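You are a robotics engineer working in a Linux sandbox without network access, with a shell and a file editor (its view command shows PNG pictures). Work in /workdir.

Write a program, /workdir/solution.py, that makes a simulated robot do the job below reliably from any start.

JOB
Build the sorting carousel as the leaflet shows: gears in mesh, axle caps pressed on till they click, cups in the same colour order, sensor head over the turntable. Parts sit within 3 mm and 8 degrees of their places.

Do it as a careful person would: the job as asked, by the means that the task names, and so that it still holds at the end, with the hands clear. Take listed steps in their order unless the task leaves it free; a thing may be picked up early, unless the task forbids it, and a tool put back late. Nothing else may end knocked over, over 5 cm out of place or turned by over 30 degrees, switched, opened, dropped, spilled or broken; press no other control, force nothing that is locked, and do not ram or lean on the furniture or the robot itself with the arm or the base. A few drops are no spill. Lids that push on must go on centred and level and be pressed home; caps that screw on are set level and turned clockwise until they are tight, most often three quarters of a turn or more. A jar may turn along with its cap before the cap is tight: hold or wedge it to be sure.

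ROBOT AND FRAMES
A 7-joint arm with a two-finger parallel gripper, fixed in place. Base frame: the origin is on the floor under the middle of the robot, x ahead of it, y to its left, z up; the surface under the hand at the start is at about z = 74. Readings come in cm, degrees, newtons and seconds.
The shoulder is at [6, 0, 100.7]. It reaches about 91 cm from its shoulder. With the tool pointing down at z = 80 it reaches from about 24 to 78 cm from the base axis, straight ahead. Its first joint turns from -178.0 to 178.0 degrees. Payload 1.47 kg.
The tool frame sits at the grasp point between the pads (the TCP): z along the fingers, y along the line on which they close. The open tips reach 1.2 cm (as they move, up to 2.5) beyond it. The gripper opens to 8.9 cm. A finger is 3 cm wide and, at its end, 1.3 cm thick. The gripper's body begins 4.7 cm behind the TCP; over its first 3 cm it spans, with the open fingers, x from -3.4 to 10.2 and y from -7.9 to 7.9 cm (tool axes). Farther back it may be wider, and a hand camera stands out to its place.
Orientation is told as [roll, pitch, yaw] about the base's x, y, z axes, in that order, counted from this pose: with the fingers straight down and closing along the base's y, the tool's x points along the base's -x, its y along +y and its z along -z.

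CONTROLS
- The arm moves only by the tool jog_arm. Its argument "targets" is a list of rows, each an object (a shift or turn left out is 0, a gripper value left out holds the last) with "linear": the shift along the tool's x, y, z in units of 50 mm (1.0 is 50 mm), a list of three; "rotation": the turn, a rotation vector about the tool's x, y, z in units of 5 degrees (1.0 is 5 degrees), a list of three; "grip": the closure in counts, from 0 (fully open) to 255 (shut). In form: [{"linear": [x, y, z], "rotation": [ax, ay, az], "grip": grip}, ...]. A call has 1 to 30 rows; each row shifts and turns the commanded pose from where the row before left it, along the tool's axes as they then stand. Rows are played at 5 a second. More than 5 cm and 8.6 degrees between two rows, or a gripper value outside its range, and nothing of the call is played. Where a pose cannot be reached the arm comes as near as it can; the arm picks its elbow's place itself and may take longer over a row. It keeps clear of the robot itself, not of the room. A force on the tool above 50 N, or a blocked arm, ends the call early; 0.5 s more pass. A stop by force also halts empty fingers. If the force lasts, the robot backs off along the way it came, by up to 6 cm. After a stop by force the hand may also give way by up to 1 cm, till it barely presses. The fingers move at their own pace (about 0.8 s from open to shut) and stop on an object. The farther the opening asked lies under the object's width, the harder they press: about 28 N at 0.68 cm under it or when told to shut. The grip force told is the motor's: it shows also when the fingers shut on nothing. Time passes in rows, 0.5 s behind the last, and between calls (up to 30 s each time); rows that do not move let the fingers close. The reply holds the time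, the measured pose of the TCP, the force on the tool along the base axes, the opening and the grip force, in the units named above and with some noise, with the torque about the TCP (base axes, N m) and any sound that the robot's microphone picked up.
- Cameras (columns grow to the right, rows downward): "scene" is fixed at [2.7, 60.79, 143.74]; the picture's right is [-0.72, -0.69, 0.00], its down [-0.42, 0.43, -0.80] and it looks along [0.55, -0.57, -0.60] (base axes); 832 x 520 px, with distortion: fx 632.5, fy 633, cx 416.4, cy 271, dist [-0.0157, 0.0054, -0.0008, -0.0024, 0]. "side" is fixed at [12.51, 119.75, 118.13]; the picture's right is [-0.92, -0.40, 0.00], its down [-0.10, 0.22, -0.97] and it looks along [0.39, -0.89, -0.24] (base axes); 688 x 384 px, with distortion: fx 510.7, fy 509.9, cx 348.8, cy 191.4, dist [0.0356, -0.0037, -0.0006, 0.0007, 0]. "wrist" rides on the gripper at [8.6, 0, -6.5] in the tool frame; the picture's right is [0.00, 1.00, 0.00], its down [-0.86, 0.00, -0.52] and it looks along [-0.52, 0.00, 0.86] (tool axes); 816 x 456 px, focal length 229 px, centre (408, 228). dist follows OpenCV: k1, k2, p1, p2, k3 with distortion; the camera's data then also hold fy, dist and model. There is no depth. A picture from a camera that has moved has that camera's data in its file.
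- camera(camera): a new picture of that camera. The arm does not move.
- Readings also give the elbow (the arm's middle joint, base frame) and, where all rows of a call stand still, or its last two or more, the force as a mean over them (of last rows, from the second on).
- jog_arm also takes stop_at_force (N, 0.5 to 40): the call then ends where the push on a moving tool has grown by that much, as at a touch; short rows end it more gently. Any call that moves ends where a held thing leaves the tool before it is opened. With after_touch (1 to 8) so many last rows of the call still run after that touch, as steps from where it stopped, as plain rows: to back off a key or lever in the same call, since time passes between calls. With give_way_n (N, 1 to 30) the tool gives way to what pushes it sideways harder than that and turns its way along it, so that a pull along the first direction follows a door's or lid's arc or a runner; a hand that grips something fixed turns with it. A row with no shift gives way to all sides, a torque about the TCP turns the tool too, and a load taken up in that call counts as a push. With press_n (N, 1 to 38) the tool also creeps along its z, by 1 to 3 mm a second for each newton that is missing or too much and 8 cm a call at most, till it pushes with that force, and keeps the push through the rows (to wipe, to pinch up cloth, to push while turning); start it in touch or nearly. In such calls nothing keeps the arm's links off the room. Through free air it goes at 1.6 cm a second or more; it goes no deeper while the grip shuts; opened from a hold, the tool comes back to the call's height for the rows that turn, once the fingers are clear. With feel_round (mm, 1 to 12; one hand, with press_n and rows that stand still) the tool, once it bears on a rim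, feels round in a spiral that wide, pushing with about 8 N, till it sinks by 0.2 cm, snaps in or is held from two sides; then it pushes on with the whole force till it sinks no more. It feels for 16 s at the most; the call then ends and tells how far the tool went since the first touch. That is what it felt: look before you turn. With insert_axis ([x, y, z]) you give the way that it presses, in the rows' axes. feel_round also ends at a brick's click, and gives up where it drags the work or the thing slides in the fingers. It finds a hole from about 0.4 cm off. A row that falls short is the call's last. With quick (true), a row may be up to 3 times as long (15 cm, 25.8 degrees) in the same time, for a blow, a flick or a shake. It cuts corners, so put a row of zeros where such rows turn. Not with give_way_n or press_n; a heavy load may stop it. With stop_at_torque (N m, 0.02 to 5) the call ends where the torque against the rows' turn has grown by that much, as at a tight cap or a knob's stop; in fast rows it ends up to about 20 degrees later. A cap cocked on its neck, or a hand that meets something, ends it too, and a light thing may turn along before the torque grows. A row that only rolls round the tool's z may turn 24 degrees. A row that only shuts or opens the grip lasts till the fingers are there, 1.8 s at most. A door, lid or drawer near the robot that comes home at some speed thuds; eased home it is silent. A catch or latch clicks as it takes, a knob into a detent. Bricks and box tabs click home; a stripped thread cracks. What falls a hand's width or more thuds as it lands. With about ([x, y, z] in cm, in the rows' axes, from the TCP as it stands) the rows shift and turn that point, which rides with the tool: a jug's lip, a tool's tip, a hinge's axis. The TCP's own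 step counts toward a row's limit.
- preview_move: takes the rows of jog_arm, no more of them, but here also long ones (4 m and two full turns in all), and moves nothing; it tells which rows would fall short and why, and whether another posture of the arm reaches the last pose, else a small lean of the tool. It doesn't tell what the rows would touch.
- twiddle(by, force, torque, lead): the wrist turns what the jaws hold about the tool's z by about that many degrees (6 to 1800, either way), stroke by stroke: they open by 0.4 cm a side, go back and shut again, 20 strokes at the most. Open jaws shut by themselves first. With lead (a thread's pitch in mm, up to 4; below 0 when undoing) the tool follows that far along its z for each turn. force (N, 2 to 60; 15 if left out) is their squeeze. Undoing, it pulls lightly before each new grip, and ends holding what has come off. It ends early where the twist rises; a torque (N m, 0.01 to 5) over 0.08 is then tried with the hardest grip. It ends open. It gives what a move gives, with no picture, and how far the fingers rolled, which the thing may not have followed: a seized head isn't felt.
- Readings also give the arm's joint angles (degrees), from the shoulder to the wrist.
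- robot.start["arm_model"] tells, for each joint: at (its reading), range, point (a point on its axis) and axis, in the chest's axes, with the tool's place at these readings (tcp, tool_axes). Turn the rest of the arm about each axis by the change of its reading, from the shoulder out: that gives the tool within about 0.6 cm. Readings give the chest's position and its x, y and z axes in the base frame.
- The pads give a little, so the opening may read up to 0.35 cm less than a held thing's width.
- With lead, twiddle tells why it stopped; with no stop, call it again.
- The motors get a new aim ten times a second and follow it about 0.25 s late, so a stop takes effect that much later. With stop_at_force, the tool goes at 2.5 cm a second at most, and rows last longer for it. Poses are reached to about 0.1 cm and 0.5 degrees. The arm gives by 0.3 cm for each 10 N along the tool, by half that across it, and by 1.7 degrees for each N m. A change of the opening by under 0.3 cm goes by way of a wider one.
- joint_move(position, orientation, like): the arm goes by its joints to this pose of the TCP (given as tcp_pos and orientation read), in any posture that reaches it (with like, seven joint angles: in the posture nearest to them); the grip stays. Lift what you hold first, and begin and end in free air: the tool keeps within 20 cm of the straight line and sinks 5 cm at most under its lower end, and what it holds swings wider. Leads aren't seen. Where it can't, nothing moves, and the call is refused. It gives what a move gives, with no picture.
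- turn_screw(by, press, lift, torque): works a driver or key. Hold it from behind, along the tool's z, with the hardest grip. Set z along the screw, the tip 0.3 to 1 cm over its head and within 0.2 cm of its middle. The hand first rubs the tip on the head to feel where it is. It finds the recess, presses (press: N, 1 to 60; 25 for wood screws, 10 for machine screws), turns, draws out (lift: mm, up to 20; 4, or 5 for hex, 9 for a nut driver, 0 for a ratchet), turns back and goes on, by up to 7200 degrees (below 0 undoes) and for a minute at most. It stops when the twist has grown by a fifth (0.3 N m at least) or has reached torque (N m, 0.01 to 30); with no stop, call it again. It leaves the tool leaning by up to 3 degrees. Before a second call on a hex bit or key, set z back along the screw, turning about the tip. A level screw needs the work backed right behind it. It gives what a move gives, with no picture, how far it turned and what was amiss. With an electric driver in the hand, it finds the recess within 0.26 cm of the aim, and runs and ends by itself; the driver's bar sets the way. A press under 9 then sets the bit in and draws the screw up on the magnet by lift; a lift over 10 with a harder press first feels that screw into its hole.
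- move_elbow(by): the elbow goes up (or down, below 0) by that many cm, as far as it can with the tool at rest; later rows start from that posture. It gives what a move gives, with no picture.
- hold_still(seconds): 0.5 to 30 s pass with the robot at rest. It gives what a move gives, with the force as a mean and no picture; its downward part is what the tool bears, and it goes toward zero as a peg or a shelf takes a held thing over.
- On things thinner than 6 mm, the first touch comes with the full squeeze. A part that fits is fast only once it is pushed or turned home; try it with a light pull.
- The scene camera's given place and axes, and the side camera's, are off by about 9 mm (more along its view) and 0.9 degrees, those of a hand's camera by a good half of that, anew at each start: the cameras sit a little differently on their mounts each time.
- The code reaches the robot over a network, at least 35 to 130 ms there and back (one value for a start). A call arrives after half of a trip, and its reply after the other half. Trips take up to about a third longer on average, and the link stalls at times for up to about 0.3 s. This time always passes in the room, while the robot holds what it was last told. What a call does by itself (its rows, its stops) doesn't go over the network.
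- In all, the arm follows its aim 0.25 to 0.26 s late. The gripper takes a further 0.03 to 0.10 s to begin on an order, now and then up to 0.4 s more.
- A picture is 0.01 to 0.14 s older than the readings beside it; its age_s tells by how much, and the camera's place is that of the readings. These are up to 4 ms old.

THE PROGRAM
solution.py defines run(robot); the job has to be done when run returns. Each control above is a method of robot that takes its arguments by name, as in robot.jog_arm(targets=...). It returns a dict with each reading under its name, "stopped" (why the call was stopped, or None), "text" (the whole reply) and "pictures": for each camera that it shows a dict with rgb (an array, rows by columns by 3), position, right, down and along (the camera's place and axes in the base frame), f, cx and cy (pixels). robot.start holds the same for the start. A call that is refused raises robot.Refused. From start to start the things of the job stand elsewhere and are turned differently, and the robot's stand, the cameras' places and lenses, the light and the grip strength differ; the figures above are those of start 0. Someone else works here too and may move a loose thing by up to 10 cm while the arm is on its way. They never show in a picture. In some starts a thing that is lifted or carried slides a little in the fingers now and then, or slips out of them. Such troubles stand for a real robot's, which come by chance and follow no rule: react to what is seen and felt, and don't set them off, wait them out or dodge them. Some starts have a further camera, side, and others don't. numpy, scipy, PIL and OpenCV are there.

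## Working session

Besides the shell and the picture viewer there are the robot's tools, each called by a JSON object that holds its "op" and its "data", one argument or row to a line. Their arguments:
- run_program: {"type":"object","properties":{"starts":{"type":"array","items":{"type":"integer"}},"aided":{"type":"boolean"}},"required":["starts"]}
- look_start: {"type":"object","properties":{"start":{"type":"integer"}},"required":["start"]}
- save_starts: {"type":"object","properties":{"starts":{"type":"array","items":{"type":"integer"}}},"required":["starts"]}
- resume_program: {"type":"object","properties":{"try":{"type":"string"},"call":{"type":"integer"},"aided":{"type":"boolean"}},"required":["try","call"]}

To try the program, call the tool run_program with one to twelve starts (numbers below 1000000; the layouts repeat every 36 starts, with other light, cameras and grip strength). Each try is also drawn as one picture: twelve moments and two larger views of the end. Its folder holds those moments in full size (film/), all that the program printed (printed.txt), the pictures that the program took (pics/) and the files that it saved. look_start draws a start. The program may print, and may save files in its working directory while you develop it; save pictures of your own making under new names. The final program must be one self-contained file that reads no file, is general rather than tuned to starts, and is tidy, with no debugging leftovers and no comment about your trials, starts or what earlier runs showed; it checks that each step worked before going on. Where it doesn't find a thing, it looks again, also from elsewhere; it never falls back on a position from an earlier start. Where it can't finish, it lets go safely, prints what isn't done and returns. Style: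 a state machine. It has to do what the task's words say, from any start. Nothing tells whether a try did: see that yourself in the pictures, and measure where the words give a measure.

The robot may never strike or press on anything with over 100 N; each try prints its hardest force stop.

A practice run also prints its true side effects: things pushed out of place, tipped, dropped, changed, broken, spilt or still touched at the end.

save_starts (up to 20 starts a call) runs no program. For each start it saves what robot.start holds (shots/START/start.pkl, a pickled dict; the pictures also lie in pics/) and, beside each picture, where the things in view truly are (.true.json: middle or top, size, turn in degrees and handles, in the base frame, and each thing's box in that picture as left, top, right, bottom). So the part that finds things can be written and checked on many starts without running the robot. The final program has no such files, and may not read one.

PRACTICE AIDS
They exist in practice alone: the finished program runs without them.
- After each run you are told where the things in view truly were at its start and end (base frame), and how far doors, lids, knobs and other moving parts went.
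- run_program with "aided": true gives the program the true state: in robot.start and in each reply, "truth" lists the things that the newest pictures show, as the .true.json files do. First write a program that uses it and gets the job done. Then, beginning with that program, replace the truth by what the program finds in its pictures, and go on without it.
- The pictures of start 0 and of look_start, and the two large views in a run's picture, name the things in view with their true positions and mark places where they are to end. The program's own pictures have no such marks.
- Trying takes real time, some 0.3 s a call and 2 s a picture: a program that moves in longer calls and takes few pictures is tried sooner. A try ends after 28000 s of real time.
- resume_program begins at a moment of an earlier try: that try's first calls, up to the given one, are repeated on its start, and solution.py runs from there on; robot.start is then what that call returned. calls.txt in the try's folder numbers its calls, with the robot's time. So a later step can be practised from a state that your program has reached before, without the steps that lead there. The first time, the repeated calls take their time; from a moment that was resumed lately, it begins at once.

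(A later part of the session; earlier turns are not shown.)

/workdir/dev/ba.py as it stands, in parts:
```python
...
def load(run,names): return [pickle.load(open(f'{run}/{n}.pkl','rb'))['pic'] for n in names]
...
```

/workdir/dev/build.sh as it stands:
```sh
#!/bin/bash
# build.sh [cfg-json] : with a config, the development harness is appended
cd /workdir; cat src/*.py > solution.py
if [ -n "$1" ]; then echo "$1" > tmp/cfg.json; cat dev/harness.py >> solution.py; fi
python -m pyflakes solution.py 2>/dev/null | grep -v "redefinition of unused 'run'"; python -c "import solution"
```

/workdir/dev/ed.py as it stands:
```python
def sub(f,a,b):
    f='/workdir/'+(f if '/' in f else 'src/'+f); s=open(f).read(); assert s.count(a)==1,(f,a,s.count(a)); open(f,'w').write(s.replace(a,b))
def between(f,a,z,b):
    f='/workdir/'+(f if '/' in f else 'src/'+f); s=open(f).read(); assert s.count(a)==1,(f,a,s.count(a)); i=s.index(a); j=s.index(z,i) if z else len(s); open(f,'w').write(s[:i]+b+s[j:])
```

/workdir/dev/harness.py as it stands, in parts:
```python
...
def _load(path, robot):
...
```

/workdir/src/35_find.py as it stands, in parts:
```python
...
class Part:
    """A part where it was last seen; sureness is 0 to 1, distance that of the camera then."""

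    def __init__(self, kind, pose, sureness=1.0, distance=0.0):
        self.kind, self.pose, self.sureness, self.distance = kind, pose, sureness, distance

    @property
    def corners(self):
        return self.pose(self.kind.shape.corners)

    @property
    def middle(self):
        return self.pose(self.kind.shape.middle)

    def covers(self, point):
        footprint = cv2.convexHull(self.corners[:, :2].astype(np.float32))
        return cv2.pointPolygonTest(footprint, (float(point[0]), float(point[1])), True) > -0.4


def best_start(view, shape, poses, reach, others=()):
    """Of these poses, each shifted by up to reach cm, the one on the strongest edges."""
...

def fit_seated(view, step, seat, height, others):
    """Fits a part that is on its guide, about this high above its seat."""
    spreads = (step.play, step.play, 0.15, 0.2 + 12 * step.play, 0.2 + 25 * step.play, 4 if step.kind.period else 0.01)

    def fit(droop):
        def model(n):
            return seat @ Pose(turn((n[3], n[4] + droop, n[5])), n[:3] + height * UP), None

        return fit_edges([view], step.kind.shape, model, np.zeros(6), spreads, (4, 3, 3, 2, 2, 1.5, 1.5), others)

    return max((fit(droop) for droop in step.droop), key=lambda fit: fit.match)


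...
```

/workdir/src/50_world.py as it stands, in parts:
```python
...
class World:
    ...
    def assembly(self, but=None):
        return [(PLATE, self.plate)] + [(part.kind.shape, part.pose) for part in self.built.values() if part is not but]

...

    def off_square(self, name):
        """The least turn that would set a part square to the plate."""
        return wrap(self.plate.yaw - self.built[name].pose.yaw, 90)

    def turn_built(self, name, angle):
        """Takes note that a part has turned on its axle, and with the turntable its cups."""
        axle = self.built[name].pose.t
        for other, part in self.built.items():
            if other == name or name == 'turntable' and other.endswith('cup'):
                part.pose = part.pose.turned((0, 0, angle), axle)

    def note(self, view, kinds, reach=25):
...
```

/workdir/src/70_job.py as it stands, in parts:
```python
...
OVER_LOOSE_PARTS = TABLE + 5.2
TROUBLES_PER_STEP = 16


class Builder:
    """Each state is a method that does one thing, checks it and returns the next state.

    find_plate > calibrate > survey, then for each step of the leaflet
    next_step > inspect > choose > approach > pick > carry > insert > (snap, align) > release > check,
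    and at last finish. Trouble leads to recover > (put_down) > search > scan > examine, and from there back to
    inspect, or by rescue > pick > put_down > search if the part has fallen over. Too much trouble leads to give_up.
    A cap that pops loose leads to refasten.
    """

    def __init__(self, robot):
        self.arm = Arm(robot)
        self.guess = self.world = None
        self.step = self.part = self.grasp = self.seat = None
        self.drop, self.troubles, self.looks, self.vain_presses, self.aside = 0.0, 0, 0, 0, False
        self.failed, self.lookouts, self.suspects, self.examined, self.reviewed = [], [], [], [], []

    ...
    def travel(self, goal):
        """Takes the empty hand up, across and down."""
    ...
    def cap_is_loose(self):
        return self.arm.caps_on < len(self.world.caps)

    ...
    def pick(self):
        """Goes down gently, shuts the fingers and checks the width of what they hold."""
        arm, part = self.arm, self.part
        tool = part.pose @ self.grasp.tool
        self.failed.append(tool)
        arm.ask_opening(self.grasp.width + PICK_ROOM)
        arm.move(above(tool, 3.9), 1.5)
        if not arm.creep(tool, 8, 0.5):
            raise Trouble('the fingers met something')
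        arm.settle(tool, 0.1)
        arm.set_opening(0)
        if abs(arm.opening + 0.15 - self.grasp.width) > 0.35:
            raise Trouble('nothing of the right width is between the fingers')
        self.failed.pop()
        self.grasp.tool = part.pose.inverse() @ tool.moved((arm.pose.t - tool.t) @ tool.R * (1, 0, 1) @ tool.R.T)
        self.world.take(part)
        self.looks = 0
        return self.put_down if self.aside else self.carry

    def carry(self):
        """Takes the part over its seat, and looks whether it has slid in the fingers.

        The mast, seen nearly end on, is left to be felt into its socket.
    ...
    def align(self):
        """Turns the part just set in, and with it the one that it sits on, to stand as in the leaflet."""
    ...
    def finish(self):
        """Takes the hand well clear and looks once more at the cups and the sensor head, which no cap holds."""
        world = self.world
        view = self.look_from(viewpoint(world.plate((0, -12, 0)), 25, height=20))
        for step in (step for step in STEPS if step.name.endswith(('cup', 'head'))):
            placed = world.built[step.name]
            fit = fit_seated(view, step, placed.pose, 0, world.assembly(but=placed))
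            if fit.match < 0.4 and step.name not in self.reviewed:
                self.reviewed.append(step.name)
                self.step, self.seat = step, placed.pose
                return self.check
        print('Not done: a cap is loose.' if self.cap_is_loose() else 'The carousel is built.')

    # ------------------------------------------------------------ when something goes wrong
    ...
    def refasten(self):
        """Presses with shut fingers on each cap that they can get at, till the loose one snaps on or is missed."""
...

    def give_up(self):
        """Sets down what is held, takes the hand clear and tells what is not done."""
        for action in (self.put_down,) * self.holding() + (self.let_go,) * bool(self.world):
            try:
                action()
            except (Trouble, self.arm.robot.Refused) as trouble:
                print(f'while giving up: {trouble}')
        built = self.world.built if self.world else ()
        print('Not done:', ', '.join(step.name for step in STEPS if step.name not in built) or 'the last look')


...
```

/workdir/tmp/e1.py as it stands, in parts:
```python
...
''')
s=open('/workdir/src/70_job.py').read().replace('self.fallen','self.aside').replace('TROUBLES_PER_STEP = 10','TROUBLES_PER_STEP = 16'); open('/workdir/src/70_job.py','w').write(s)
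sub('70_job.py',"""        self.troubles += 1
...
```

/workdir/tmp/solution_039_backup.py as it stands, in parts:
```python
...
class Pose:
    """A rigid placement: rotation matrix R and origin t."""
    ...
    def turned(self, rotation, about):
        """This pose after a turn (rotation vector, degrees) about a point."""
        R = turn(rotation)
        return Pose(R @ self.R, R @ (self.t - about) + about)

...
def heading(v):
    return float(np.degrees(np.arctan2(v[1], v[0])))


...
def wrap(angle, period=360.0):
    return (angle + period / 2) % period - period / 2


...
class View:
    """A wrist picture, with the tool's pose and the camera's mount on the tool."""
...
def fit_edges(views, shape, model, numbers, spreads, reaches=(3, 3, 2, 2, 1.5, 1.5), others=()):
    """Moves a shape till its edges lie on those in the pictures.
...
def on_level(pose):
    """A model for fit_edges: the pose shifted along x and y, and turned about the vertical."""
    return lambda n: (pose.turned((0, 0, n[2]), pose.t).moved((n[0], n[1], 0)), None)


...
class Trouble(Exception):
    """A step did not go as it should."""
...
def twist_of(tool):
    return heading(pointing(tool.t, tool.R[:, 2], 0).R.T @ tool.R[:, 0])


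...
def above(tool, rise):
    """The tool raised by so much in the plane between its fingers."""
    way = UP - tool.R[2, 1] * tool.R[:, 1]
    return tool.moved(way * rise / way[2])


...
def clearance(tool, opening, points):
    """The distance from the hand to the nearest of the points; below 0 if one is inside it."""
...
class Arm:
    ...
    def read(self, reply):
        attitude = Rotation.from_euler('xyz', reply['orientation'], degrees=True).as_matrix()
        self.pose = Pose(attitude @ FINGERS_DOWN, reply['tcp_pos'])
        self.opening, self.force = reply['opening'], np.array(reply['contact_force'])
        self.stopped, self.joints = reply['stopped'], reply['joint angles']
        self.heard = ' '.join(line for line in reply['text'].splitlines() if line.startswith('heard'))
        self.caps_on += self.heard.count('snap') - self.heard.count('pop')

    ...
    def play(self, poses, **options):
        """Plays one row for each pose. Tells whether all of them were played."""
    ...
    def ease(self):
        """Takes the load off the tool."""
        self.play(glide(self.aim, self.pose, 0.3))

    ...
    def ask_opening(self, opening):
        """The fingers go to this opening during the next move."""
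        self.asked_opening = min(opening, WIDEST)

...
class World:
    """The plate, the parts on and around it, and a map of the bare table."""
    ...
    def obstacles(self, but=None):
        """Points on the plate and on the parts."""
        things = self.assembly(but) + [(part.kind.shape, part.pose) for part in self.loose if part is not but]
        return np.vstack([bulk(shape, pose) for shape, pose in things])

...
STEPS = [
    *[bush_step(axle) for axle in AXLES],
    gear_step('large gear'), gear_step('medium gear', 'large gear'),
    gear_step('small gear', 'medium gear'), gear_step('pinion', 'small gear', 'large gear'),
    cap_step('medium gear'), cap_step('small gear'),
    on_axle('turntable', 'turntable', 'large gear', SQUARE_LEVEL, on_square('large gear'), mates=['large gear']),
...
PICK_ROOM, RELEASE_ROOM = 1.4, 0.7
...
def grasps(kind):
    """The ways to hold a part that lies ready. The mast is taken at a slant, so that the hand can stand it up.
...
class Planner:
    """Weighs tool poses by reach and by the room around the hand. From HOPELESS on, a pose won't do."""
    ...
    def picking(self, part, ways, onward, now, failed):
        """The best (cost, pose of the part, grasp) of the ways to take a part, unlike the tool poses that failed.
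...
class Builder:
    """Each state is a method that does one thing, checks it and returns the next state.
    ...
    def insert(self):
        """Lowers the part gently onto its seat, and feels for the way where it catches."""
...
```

```bash
cd /workdir && cp -r src tmp/src_039 && python - <<'EOF'
import sys
sys.path.insert(0,'dev')
from ed import sub
sub('src/35_find.py','''def fit_seated(view, step, seat, height, others):''','''def fit_carried_round(view, part, axle, others):
    """Fits a round part that may have been carried a little way round an axle."""
    poses = [part.pose.turned((0, 0, angle), axle) for angle in range(-20, 21)]
    start = best_start(view, part.kind.shape, poses, 0, others)
    return fit_edges([view], part.kind.shape, on_level(start), np.zeros(3), (0.2, 0.2, 0.01), others=others)


def fit_seated(view, step, seat, height, others):''')
sub('src/50_world.py','''    def off_square(self, name):''','''    @property
    def cups(self):
        return [name for name in self.built if name.endswith('cup')]

    def off_square(self, name):''')
sub('src/50_world.py','''            if other == name or name == 'turntable' and other.endswith('cup'):
                part.pose = part.pose.turned((0, 0, angle), axle)
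''','''            if other == name or name == 'turntable' and other in self.cups:
                part.pose = part.pose.turned((0, 0, angle), axle)

    def nudge(self, view):
        """The angle by which the cups have come round from where they were left; 0 unless three agree on it."""
        axle, angles = self.built['turntable'].pose.t, []
        for cup in map(self.built.get, self.cups):
            fit = fit_carried_round(view, cup, axle, self.assembly(but=cup))
            if fit.match > 0.4:
                angles.append(wrap(heading(fit.pose.t - axle) - heading(cup.pose.t - axle)))
        agreeing = [angle for angle in angles if abs(angle - np.median(angles)) < 3]
        return np.mean(agreeing) if len(agreeing) >= 3 else 0.0
''')
EOF
cat src/*.py > tmp/new.py; cat > tmp/nudge_test.py <<'EOF'
import sys,glob,re,os,json
src=open('/workdir/tmp/new.py').read()+open('/workdir/dev/harness.py').read()
exec(src)
import pickle
for d in sorted(glob.glob('runs/*/')):
    try: log=open(d+'log.txt').read()
    except Exception: continue
    m=re.findall(r'^finish \[None\] ->(\d+)',log,re.M)
    if not m: continue
    n=int(m[-1])
    try:
        b,_,_=_load(f'{d}s{n:03d}.pkl',None)
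        v=pickle.load(open(f'{d}v{n:03d}.pkl','rb'))
    except Exception as e:
        print(d,'no',type(e).__name__,e); continue
    w=b.world
    if len(w.cups)<4: continue
    view=View(v['pic'],Pose(*v['tool']),v['opening'],Pose(*v['mount']))
    out=[]
    for a in (0,4,-6,12):
        w.turn_built('turntable',-a); out.append(w.nudge(view)-a); w.turn_built('turntable',a)
    ax=w.built['turntable'].pose.t
    fs=[fit_carried_round(view,w.built[c],ax,w.assembly(but=w.built[c])) for c in w.cups]
    print(d,np.round(out,1),'off',round(w.off_square('turntable'),1),[(round(f.match,2),round(wrap(heading(f.pose.t-ax)-w.plate.yaw-45,90),1)) for f in fs])
EOF
echo '{}' > tmp/cfg.json; time python tmp/nudge_test.py
```

```text
runs/015_start1/ [0.1 0.1 0.1 0.1] off 16.8 [(0.57, -15.6), (0.74, -16.9), (0.71, -17.9), (0.78, -16.4)]
runs/015_start6/ [-1.3 -1.3 -1.3 -1.3] off -1.0 [(0.6, -0.9), (0.64, 0.1), (0.46, -2.0), (0.75, 1.7)]
runs/015_start7/ [-0.6 -0.6 -0.6 -0.6] off -4.0 [(0.78, 3.4), (0.93, 4.6), (0.71, 3.0), (0.82, 2.4)]
runs/016_start8/ [  0.  -4.   6. -12.] off -0.2 [(0.4, -2.3), (0.33, -3.6), (0.6, 3.9), (0.56, -1.5)]
runs/016_start9/ no FileNotFoundError [Errno 2] No such file or directory: 'runs/016_start9/v1215.pkl'
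runs/018_start10/ [  0.  -4.   6. -12.] off 0.0 [(0.2, -15.2), (0.18, 15.7), (0.15, -16.6), (0.17, -8.3)]
runs/018_start11/ [1.3 1.3 1.3 1.3] off -0.2 [(0.62, 1.6), (0.77, 0.1), (0.45, 2.6), (0.93, 1.4)]
runs/019_start11/ [0.8 0.8 0.8 0.8] off 0.5 [(0.67, 1.5), (0.75, -0.7), (0.78, -0.1), (0.98, 0.4)]
runs/019_start14/ [-0.7 -0.7 -0.7 -0.7] off 0.3 [(0.69, -0.1), (0.63, -1.4), (0.71, -1.4), (0.96, -1.4)]
runs/021_start15/ [0.2 0.2 0.2 0.2] off -1.5 [(0.79, 2.8), (0.79, 1.0), (0.75, 0.9), (0.97, 1.9)]
runs/021_start16/ [-1.1 -1.1 -1.1 -1.1] off -1.6 [(0.69, 0.8), (0.62, -0.5), (0.76, -0.0), (1.0, 1.7)]
runs/021_start17/ [-0.6 -0.6 -0.6 -0.6] off -0.3 [(0.63, 0.8), (0.67, -0.8), (0.73, -0.8), (0.97, -0.2)]
runs/021_start21/ [0.2 0.2 0.2 0.2] off 0.7 [(0.65, 0.5), (0.64, -1.3), (0.7, -0.7), (0.99, -0.5)]
runs/021_start22/ [-1. -1. -1. -1.] off -2.3 [(0.64, 1.7), (0.65, 0.9), (0.74, 0.4), (0.97, 2.0)]
runs/021_start5/ [0.4 0.4 0.4 0.4] off 0.7 [(0.66, 0.4), (0.64, -0.4), (0.81, -1.4), (0.99, -0.0)]
runs/023_start9/ [3. 3. 3. 3.] off 1.0 [(0.73, 1.6), (0.77, 2.1), (0.98, 2.6), (0.82, 1.9)]
real	0m44.240s
user	0m43.908s
sys	0m0.159s
```

```bash
cd /workdir && python - <<'EOF'
import sys
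sys.path.insert(0,'dev')
from ed import sub
f='src/70_job.py'
sub(f,'''    A cap that pops loose leads to refasten.
''','''    A cap that pops loose leads to refasten, a turntable that was nudged round to square_up > pick > align.
''')
sub(f,'''TROUBLES_PER_STEP = 16
''','''TROUBLES_PER_STEP = 16
SQUARE_ENOUGH = 3.0
''')
sub(f,'''        self.looks = 0
        return self.put_down if self.aside else self.carry
''','''        self.looks = 0
        if part is self.world.built.get(self.step.name):
            self.seat = self.world.built.pop(self.step.name).pose
            return self.align
        return self.put_down if self.aside else self.carry
''')
sub(f,'''height=20))
        for step in (step''','''height=20))
        world.turn_built('turntable', world.nudge(view))
        for step in (step''')
sub(f,'''        print('Not done: a cap is loose.' if self.cap_is_loose() else 'The carousel is built.')
''','''        off_square = abs(world.off_square('turntable')) > SQUARE_ENOUGH
        if off_square and self.reviewed.count('turntable') < 2:
            self.reviewed.append('turntable')
            return self.square_up
        faults = ['a cap is loose'] * self.cap_is_loose() + ['the turntable is off square'] * off_square
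        print(f'Not done: {", ".join(faults)}.' if faults else 'The carousel is built.')
''')
sub(f,'''    def give_up(self):''','''    def square_up(self):
        """Goes over the last cup, which stands well away from the sensor head, to turn the turntable back by it."""
        world = self.world
        print(f'The turntable stands {abs(world.off_square("turntable")):.0f} degrees off square.')
        self.step = [step for step in STEPS if step.name in world.cups][-1]
        self.part = world.built[self.step.name]
        cost, _, self.grasp = Planner(world, self.part).picking(self.part, grasps(self.part.kind), lambda grasp: 0,
                                                                self.arm.aim, self.failed)
        if cost > Planner.HOPELESS:
            raise Trouble('there is no room to take hold of it')
        self.arm.ask_opening(self.grasp.width + PICK_ROOM)
        self.travel(above(self.part.pose @ self.grasp.tool, 5))
        return self.pick

    def give_up(self):''')
sub(f,"off_square = abs(world.off_square('turntable')) > SQUARE_ENOUGH","off_square = bool(abs(world.off_square('turntable')) > SQUARE_ENOUGH)")
EOF
cat src/*.py > tmp/new.py; python -m pyflakes tmp/new.py
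cat > tmp/sq_test.py <<'EOF'
import sys,glob,re,os,json,time
src=open('/workdir/tmp/new.py').read()+open('/workdir/dev/harness.py').read()
exec(src)
for d in sorted(glob.glob('runs/*/')):
    try: log=open(d+'log.txt').read()
    except Exception: continue
    m=re.findall(r'^finish \[None\] ->(\d+)',log,re.M)
    if not m: continue
    n=int(m[-1])
    try: b,_,_=_load(f'{d}s{n:03d}.pkl',None)
    except Exception as e: continue
    w=b.world
    if len(w.cups)<4: continue
    t=time.time()
    cup=w.built['yellow cup']
    cost,_,g=Planner(w,cup).picking(cup,grasps(cup.kind),lambda g:0,b.arm.aim,[])
    tool=cup.pose@g.tool
    print(d,round(cost,2),'lean',round(np.degrees(np.arccos(-tool.R[2,2]*.9999))),'twist',round(twist_of(tool)),'clear',round(clearance(tool,5.35,w.obstacles(cup)),2),round(time.time()-t,1))
EOF
python tmp/sq_test.py
```

```text
runs/015_start1/ 0.43 lean 1 twist 52 clear 0.68 0.1
runs/015_start6/ 0.44 lean 1 twist 54 clear 0.68 0.1
runs/015_start7/ 31.56 lean 1 twist -2 clear 0.14 0.4
runs/016_start8/ 0.41 lean 1 twist -45 clear 0.68 0.1
runs/016_start9/ 0.42 lean 1 twist -49 clear 0.68 0.1
runs/018_start10/ 0.39 lean 1 twist -34 clear 0.68 0.1
runs/018_start11/ 0.39 lean 1 twist -35 clear 0.68 0.1
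runs/019_start11/ 0.38 lean 1 twist -35 clear 0.68 0.1
runs/019_start14/ 0.42 lean 1 twist -49 clear 0.68 0.1
runs/021_start15/ 0.4 lean 1 twist -40 clear 0.68 0.1
runs/021_start16/ 0.4 lean 1 twist -41 clear 0.68 0.1
runs/021_start17/ 0.43 lean 1 twist -51 clear 0.68 0.1
runs/021_start21/ 0.43 lean 1 twist -50 clear 0.68 0.1
runs/021_start22/ 0.42 lean 1 twist -47 clear 0.68 0.1
runs/021_start5/ 0.43 lean 1 twist -55 clear 0.68 0.1
runs/023_start9/ 0.42 lean 1 twist -49 clear 0.68 0.1
python3.13: No module named pyflakes
```

```bash
cd /workdir && cat > tmp/p_nudge.py <<'EOF'
_align0, _finish0, _nudge0 = Builder.align, Builder.finish, World.nudge
_by = {'114': -7, '113': 9, '116': 6}.get(_os.getcwd().split('start')[-1], 0)
def align(self):
    r = _align0(self)
    if self.step.name == 'yellow cup' and not hasattr(self, 'nudged') and _by:
        self.nudged = a = _by
        axle = self.world.built['turntable'].pose.t
        self.arm.ease()
        self.arm.play([self.arm.aim.turned((0, 0, p), axle) for p in np.linspace(0, a, 12)])
        self.seat = self.seat.turned((0, 0, a), axle); self.world.turn_built('turntable', a)
    return r
def finish(self):
    if getattr(self, 'nudged', 0):
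        self.world.turn_built('turntable', -self.nudged); self.nudged = 0
    return _finish0(self)
def nudge(self, view):
    a = _nudge0(self, view); print('nudge', round(a, 1), 'off before', round(self.off_square('turntable'), 1)); return a
Builder.align, Builder.finish, World.nudge = align, finish, nudge
EOF
dev/build.sh '{"patch":"p_nudge.py"}'
```

```text
(no output)
```

{"op": "run_program", "data": {
  "starts": [115,114]
}}

```text
start 115: the program ran to its end; ended at 724 s after 374 calls; force stops 0; side effects: none; picture: runs/040_start115/film.png
truly, at the start (base frame, cm): large gear middle [69.1, -32.3, 75.9], turned 123.0 degrees; medium gear middle [74.0, -46.8, 74.5], turned 3.0 degrees; small gear middle [63.3, -44.6, 74.5], turned 12.0 degrees; pinion middle [54.5, -49.9, 75.9], turned 112.0 degrees; brass bush middle [78.3, 1.3, 74.7], turned 101.0 degrees; brass bush middle [44.2, -33.0, 74.7], turned 145.0 degrees; brass bush middle [40.7, -42.3, 74.7], turned 61.0 degrees; brass bush middle [44.1, -4.0, 74.7], turned 168.0 degrees; turntable middle [79.3, 26.0, 75.5], turned -137.0 degrees; red sorting cup middle [62.2, 11.5, 75.2], turned -98.0 degrees; green sorting cup middle [53.4, -6.6, 75.2], turned -73.0 degrees; blue sorting cup middle [57.8, 33.2, 75.2], turned -63.0 degrees; yellow sorting cup middle [51.2, 10.6, 75.2], turned 106.0 degrees; crank handle middle [42.4, -19.9, 75.8], turned 136.0 degrees; square mast middle [53.3, -23.1, 74.7], turned 5.0 degrees; sensor head middle [50.8, -38.8, 75.2], turned -160.0 degrees
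truly, at the end (base frame, cm): large gear middle [66.0, -1.8, 78.3], turned -179.0 degrees; medium gear middle [64.0, -8.0, 76.9], turned 141.0 degrees; small gear middle [67.0, -11.4, 76.9], turned -4.0 degrees; pinion middle [65.3, -14.7, 78.3], turned 178.0 degrees; brass bush middle [66.0, -1.9, 75.7], turned 48.0 degrees; brass bush middle [64.0, -8.0, 75.7], turned 177.0 degrees; brass bush middle [65.3, -14.7, 75.7], turned 91.0 degrees; brass bush middle [67.0, -11.4, 75.7], turned 163.0 degrees; turntable middle [66.0, -1.8, 80.8], turned -179.0 degrees; red sorting cup middle [69.1, -4.8, 81.0], turned 98.0 degrees; green sorting cup middle [69.1, 1.3, 81.0], turned -27.0 degrees; blue sorting cup middle [63.0, 1.1, 81.0], turned -138.0 degrees; yellow sorting cup middle [63.1, -4.9, 81.0], turned 137.0 degrees; crank handle middle [63.8, -14.7, 81.1], turned 178.0 degrees; square mast middle [66.0, 6.7, 80.1], turned 180.0 degrees; sensor head middle [66.0, 4.3, 84.5], turned -90.0 degrees
sensor head: the arm did not get there (stopped in row 11: the held thing left the tool; the commanded pose is now the measured one)
nudge -0.4 off before -1.3
The carousel is built.
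real 799 calls 373

start 114: the program ran to its end; ended at 663 s after 350 calls; force stops 0; side effects: none; picture: runs/040_start114/film.png
truly, at the start (base frame, cm): large gear middle [64.7, -16.6, 75.9], turned 155.0 degrees; medium gear middle [55.4, -33.6, 74.5], turned 156.0 degrees; small gear middle [67.5, -33.1, 74.5], turned 143.0 degrees; pinion middle [55.1, -8.3, 75.9], turned 81.0 degrees; brass bush middle [49.9, 26.4, 74.7], turned -28.0 degrees; brass bush middle [40.8, -29.8, 74.7], turned 5.0 degrees; brass bush middle [37.8, -3.9, 74.7], turned 97.0 degrees; brass bush middle [55.9, -14.0, 74.7], turned -89.0 degrees; turntable middle [76.8, 40.5, 75.5], turned 87.0 degrees; red sorting cup middle [64.5, 29.5, 75.2], turned 65.0 degrees; green sorting cup middle [39.0, 5.2, 75.2], turned -100.0 degrees; blue sorting cup middle [54.0, 37.9, 75.2], turned -74.0 degrees; yellow sorting cup middle [46.5, 49.9, 75.2], turned 151.0 degrees; crank handle middle [47.1, -10.6, 75.8], turned -179.0 degrees; square mast middle [45.6, -23.4, 74.7], turned -11.0 degrees; sensor head middle [47.4, -2.1, 75.2], turned -108.0 degrees
truly, at the end (base frame, cm): large gear middle [61.0, 13.2, 78.3], turned -2.0 degrees; medium gear middle [59.0, 7.0, 76.9], turned 73.0 degrees; small gear middle [62.0, 3.6, 76.9], turned -118.0 degrees; pinion middle [60.3, 0.3, 78.3], turned 0.0 degrees; brass bush middle [61.0, 13.2, 75.7], turned -126.0 degrees; brass bush middle [60.3, 0.3, 75.7], turned 42.0 degrees; brass bush middle [62.0, 3.6, 75.7], turned 114.0 degrees; brass bush middle [59.0, 7.0, 75.7], turned -90.0 degrees; turntable middle [61.0, 13.2, 80.8], turned -1.0 degrees; red sorting cup middle [64.0, 10.0, 81.0], turned -26.0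 degrees; green sorting cup middle [64.1, 16.1, 81.0], turned -72.0 degrees; blue sorting cup middle [58.1, 16.2, 81.0], turned -165.0 degrees; yellow sorting cup middle [58.0, 10.1, 81.0], turned -178.0 degrees; crank handle middle [58.8, 0.2, 81.1], turned -180.0 degrees; square mast middle [61.0, 21.6, 80.1], turned 180.0 degrees; sensor head middle [61.0, 19.3, 84.5], turned -90.0 degrees
nudge -6.4 off before -0.0
The turntable stands 6 degrees off square.
nudge -0.9 off before 0.1
The carousel is built.
real 733 calls 349
```

```bash
cd /workdir && dev/build.sh && md5sum solution.py && wc -l solution.py && awk 'length>120' solution.py | wc -l && grep -c "_cfg\|open(" solution.py; diff <(cat tmp/src_039/*.py) solution.py; grep -h began runs/040_*/log.txt; tail -32 runs/040_start114/log.txt | cut -c1-170
```

```text
13324cc92d8b0cad760e4ee3855fa178  solution.py
2118 solution.py
0
0
826a827,833
> def fit_carried_round(view, part, axle, others):
>     """Fits a round part that may have been carried a little way round an axle."""
>     poses = [part.pose.turned((0, 0, angle), axle) for angle in range(-20, 21)]
>     start = best_start(view, part.kind.shape, poses, 0, others)
>     return fit_edges([view], part.kind.shape, on_level(start), np.zeros(3), (0.2, 0.2, 0.01), others=others)
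> 
> 
1152a1160,1163
>     @property
>     def cups(self):
>         return [name for name in self.built if name.endswith('cup')]
> 
1161c1172
<             if other == name or name == 'turntable' and other.endswith('cup'):
---
>             if other == name or name == 'turntable' and other in self.cups:
1163a1175,1184
>     def nudge(self, view):
>         """The angle by which the cups have come round from where they were left; 0 unless three agree on it."""
>         axle, angles = self.built['turntable'].pose.t, []
>         for cup in map(self.built.get, self.cups):
>             fit = fit_carried_round(view, cup, axle, self.assembly(but=cup))
>             if fit.match > 0.4:
>                 angles.append(wrap(heading(fit.pose.t - axle) - heading(cup.pose.t - axle)))
>         agreeing = [angle for angle in angles if abs(angle - np.median(angles)) < 3]
>         return np.mean(agreeing) if len(agreeing) >= 3 else 0.0
> 
1538a1560
> SQUARE_ENOUGH = 3.0
1548c1570
<     A cap that pops loose leads to refasten.
---
>     A cap that pops loose leads to refasten, a turntable that was nudged round to square_up > pick > align.
1833a1856,1858
>         if part is self.world.built.get(self.step.name):
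>             self.seat = self.world.built.pop(self.step.name).pose
>             return self.align
1938a1964
>         world.turn_built('turntable', world.nudge(view))
1946c1972,1977
<         print('Not done: a cap is loose.' if self.cap_is_loose() else 'The carousel is built.')
---
>         off_square = bool(abs(world.off_square('turntable')) > SQUARE_ENOUGH)
>         if off_square and self.reviewed.count('turntable') < 2:
>             self.reviewed.append('turntable')
>             return self.square_up
>         faults = ['a cap is loose'] * self.cap_is_loose() + ['the turntable is off square'] * off_square
>         print(f'Not done: {", ".join(faults)}.' if faults else 'The carousel is built.')
2056a2088,2101
> 
>     def square_up(self):
>         """Goes over the last cup, which stands well away from the sensor head, to turn the turntable back by it."""
>         world = self.world
>         print(f'The turntable stands {abs(world.off_square("turntable")):.0f} degrees off square.')
>         self.step = [step for step in STEPS if step.name in world.cups][-1]
>         self.part = world.built[self.step.name]
>         cost, _, self.grasp = Planner(world, self.part).picking(self.part, grasps(self.part.kind), lambda grasp: 0,
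>                                                                 self.arm.aim, self.failed)
>         if cost > Planner.HOPELESS:
>             raise Trouble('there is no room to take hold of it')
>         self.arm.ask_opening(self.grasp.width + PICK_ROOM)
>         self.travel(above(self.part.pose @ self.grasp.tool, 5))
>         return self.pick
began Tue Dec 22 12:10:53 2026
began Tue Dec 22 12:10:53 2026
    #330 jog_ 2  t 628.4 [61.01, 21.02, 88.8] err [-0.    0.04  0.  ] F [-0.4, -0.4, -0.7] o 2.4 j37 -5.8 -70.5 J [26, 27, -6, 94, 3, 59, -70] 1.7s 
    #331 jog_ 10 {'stop_at_force': 7} t 631.0 [61.03, 21.02, 86.54] err [0.02 0.01 0.22] F [-1.1, 0.4, 3.8] o 2.4 j37 -5.5 -70.7 J [26, 28, -6, 96, 3, 56, -71] 4.9s 
insert [sensor head] ->331 cpu 0.0 gap 0.04
    #332 jog_ 1  t 632.5 [61.01, 21.02, 86.53] err [-0.    0.01  0.21] F [0.9, 0.9, 0.3] o 3.15 j37 -5.4 -70.7 J [26, 28, -5, 96, 3, 56, -71] 2.4s mean force: [0.11, -0.0
    #333 jog_ 4  t 633.9 [60.99, 20.94, 89.51] err [-0.02 -0.07 -0.06] F [0.3, -0.3, 0.0] o 3.15 j37 -5.4 -70.6 J [25, 26, -5, 94, 3, 60, -71] 0.9s 
    #334 jog_ 1  t 635.5 [60.98, 20.95, 89.48] err [-0.02 -0.02 -0.06] F [-0.5, -0.7, 0.7] o 8.87 j37 -5.4 -70.6 J [25, 26, -5, 94, 3, 60, -71] 0.9s mean force: [-0.04, 0
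release [sensor head] ->334 cpu 0.0 
    #335 camera off [-0.   -0.08  0.01] 1.0s
check [sensor head] ->335 cpu 0.2 match [0.91, 0.83, 0.47] n=280 [ 0.23  0.02  0.13 -0.01  5.11 -0.06]
next_step [None] ->335 cpu 0.0 
    #336 jog_ 18  t 640.1 [49.06, 9.67, 94.05] err [0.06 0.02 0.05] F [0.9, 0.3, 0.6] o 8.87 j37 -9.5 4.5 J [22, -18, -10, 150, -6, 23, 4] 2.6s 
    #337 camera off [-0.09  0.01 -0.02] 1.1s
finish [None] ->337 cpu 0.7 red cup 0.68/280; green cup 0.55/180; blue cup 0.76/272; yellow cup 0.99/280; sensor head 0.94/278
    #338 jog_ 13  t 644.3 [57.71, 10.43, 88.11] err [ 0.06 -0.05 -0.01] F [-0.5, 0.0, -0.4] o 5.4 j37 -12.2 -30.5 J [23, 17, -12, 111, 4, 53, -30] 2.2s 
square_up [yellow cup] ->338 cpu 0.1 
    #339 jog_ 4  t 645.9 [57.63, 10.51, 87.01] err [-0.02  0.03 -0.01] F [0.1, -0.7, 0.0] o 5.4 j37 -12.0 -30.6 J [23, 18, -12, 112, 5, 52, -31] 0.9s 
    #340 jog_ 10 {'stop_at_force': 8} t 648.5 [57.6, 10.53, 83.13] err [-0.05  0.05  0.01] F [0.2, 0.1, -0.2] o 5.4 j37 -11.4 -30.8 J [22, 21, -11, 114, 5, 46, -31] 1.5s 
    #341 jog_ 1  t 650.4 [57.59, 10.53, 83.14] err [-0.03  0.02  0.01] F [0.3, 0.3, 0.3] o 3.9 j37 -11.4 -30.8 J [22, 21, -11, 114, 5, 46, -31] 2.5s mean force: [-0.22, 0
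pick [yellow cup] ->341 cpu 0.0 
    #342 jog_ 2  t 651.4 [57.59, 10.53, 83.14] err [0. 0. 0.] F [0.6, 0.8, 0.4] o 3.9 j37 -11.4 -30.8 J [22, 21, -11, 114, 5, 46, -31] 2.0s 
    #343 jog_ 12 {'stop_at_torque': 0.5} t 654.5 [57.92, 10.11, 83.14] err [-0.02 -0.01  0.01] F [-0.3, -0.1, 0.5] o 3.9 j37 -12.9 -39.1 J [23, 22, -13, 113, 6, 46, -39] 
align [yellow cup] ->343 cpu 0.0 
    #344 jog_ 1  t 655.5 [57.92, 10.11, 83.14] err [-0.01 -0.01  0.01] F [0.1, -0.4, 0.3] o 4.65 j37 -12.9 -39.1 J [23, 22, -13, 113, 6, 46, -39] 1.5s mean force: [-0.07,
    #345 jog_ 6  t 657.4 [57.94, 10.18, 89.61] err [0.01 0.06 0.03] F [0.9, 0.7, 0.9] o 4.65 j37 -13.2 -37.6 J [23, 16, -13, 110, 4, 55, -38] 1.1s 
    #346 jog_ 1  t 658.6 [57.95, 10.17, 89.62] err [0.02 0.02 0.04] F [0.1, -0.6, 0.4] o 8.83 j37 -13.2 -37.6 J [23, 16, -13, 110, 4, 55, -38] 0.7s mean force: [0.14, 0.1
release [yellow cup] ->346 cpu 0.0 
    #347 camera off [-0.07 -0.05 -0.  ] 1.2s
check [yellow cup] ->347 cpu 0.1 match [0.85, 0.83, 0.27] n=267 [-0.01  0.    0.11 -0.18  1.06 -0.  ]
next_step [None] ->347 cpu 0.0 
    #348 jog_ 12  t 661.9 [49.05, 9.67, 93.98] err [ 0.05  0.02 -0.02] F [-0.1, 0.2, -0.3] o 8.83 j37 -10.1 5.0 J [22, -18, -10, 149, -7, 24, 5] 1.6s 
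    #349 camera off [-0.05 -0.   -0.03] 1.2s
finish [None] ->349 cpu 0.7 red cup 0.67/280; green cup 0.72/219; blue cup 0.80/267; yellow cup 0.99/280; sensor head 0.94/278
```

View /workdir/runs/040_start114/film.png

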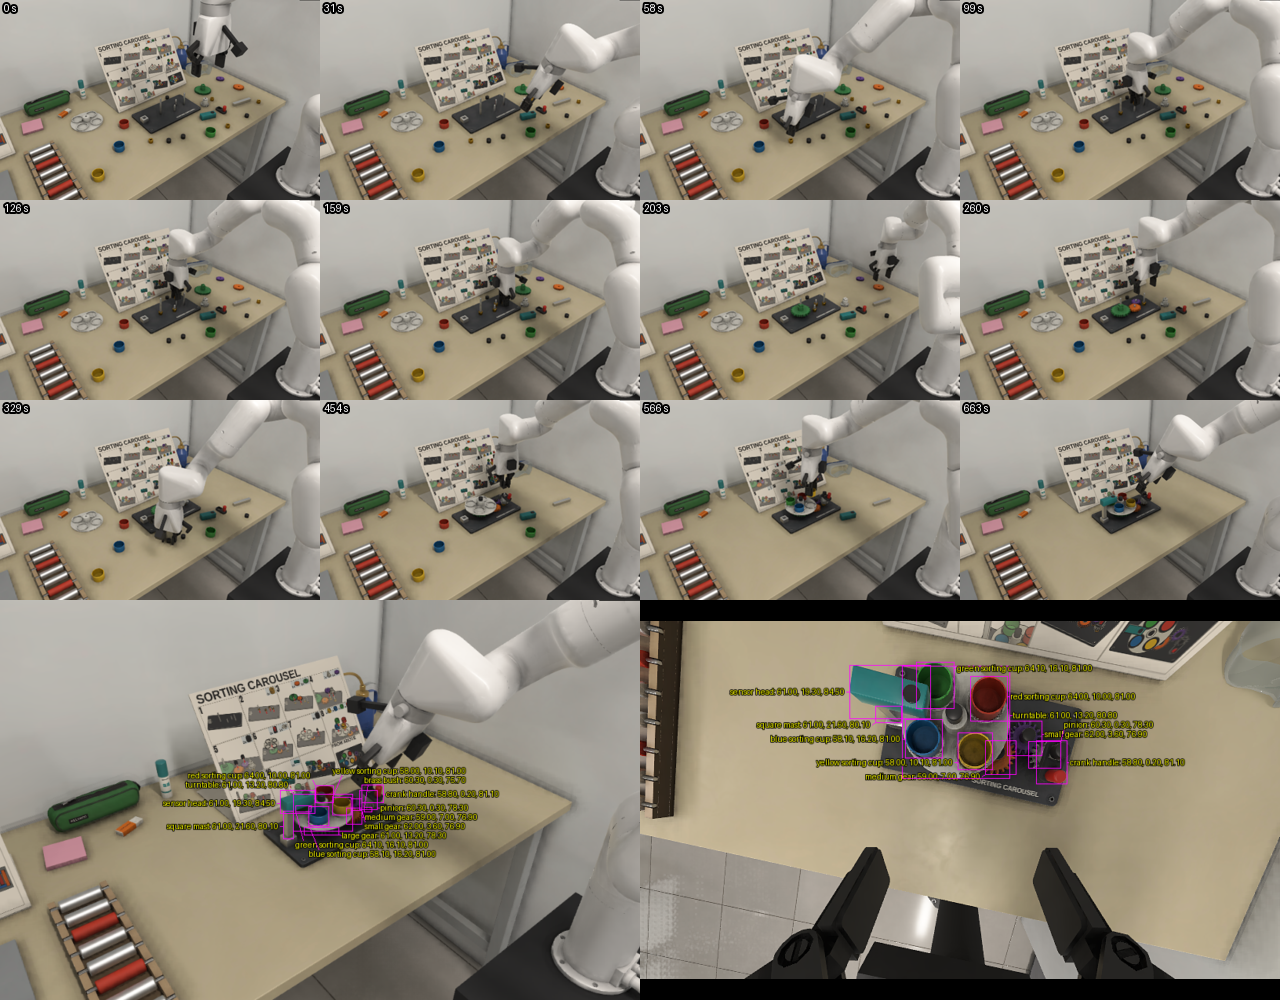

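```bash
cd /workdir && grep -h began runs/021_*/log.txt runs/017_*/log.txt 2>/dev/null; for r in 021 025 035 036 039; do echo $r; grep -h '^real' runs/${r}_*/printed.txt 2>/dev/null | tr '\n' ' '; stat -c '%w %y' runs/${r}_* | cut -c12-19,48-55 | sort | tr '\n' ';'; echo; done; uptime
```

```text
began Mon Dec 21 22:00:06 2026
began Mon Dec 21 22:00:08 2026
began Mon Dec 21 22:00:06 2026
began Mon Dec 21 22:00:08 2026
began Mon Dec 21 22:00:30 2026
began Mon Dec 21 22:00:28 2026
began Mon Dec 21 16:33:17 2026
began Mon Dec 21 16:33:18 2026
began Mon Dec 21 16:33:15 2026
began Mon Dec 21 16:33:18 2026
021
real 886 calls 341 real 879 calls 367 real 1140 calls 393 real 1368 calls 441 real 1084 calls 380 real 909 calls 355 12:00:1712:00:38;12:00:1712:00:38;12:00:1712:00:38;12:00:1712:00:38;12:00:1712:00:38;12:00:1712:00:38;
025
12:01:3812:01:38;12:01:3812:01:38;
035
12:04:4612:06:53;12:04:4612:06:53;12:04:4612:06:53;12:04:4612:06:53;12:04:4612:06:54;12:04:4612:06:54;12:04:4612:06:54;12:04:4612:06:54;12:04:4612:06:54;12:04:4612:06:54;12:04:4612:06:54;12:04:4612:06:54;
036
12:05:1612:06:53;12:05:1612:06:53;12:05:1612:06:53;12:05:1612:06:53;12:05:1612:06:53;12:05:1612:06:53;12:05:1612:06:54;12:05:1612:06:54;12:05:1612:06:54;12:05:1612:06:54;12:05:1612:06:54;12:05:1612:06:54;
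039
12:06:4712:06:53;12:06:4712:06:53;12:06:4712:06:53;12:06:4712:06:53;12:06:4712:06:53;12:06:4712:06:54;12:06:4712:06:54;12:06:4712:06:54;12:06:4712:06:54;12:06:4712:06:54;12:06:4712:06:54;12:06:4712:06:54;
 12:29:05 up 32 min,  0 users,  load average: 0.00, 0.08, 0.18
```

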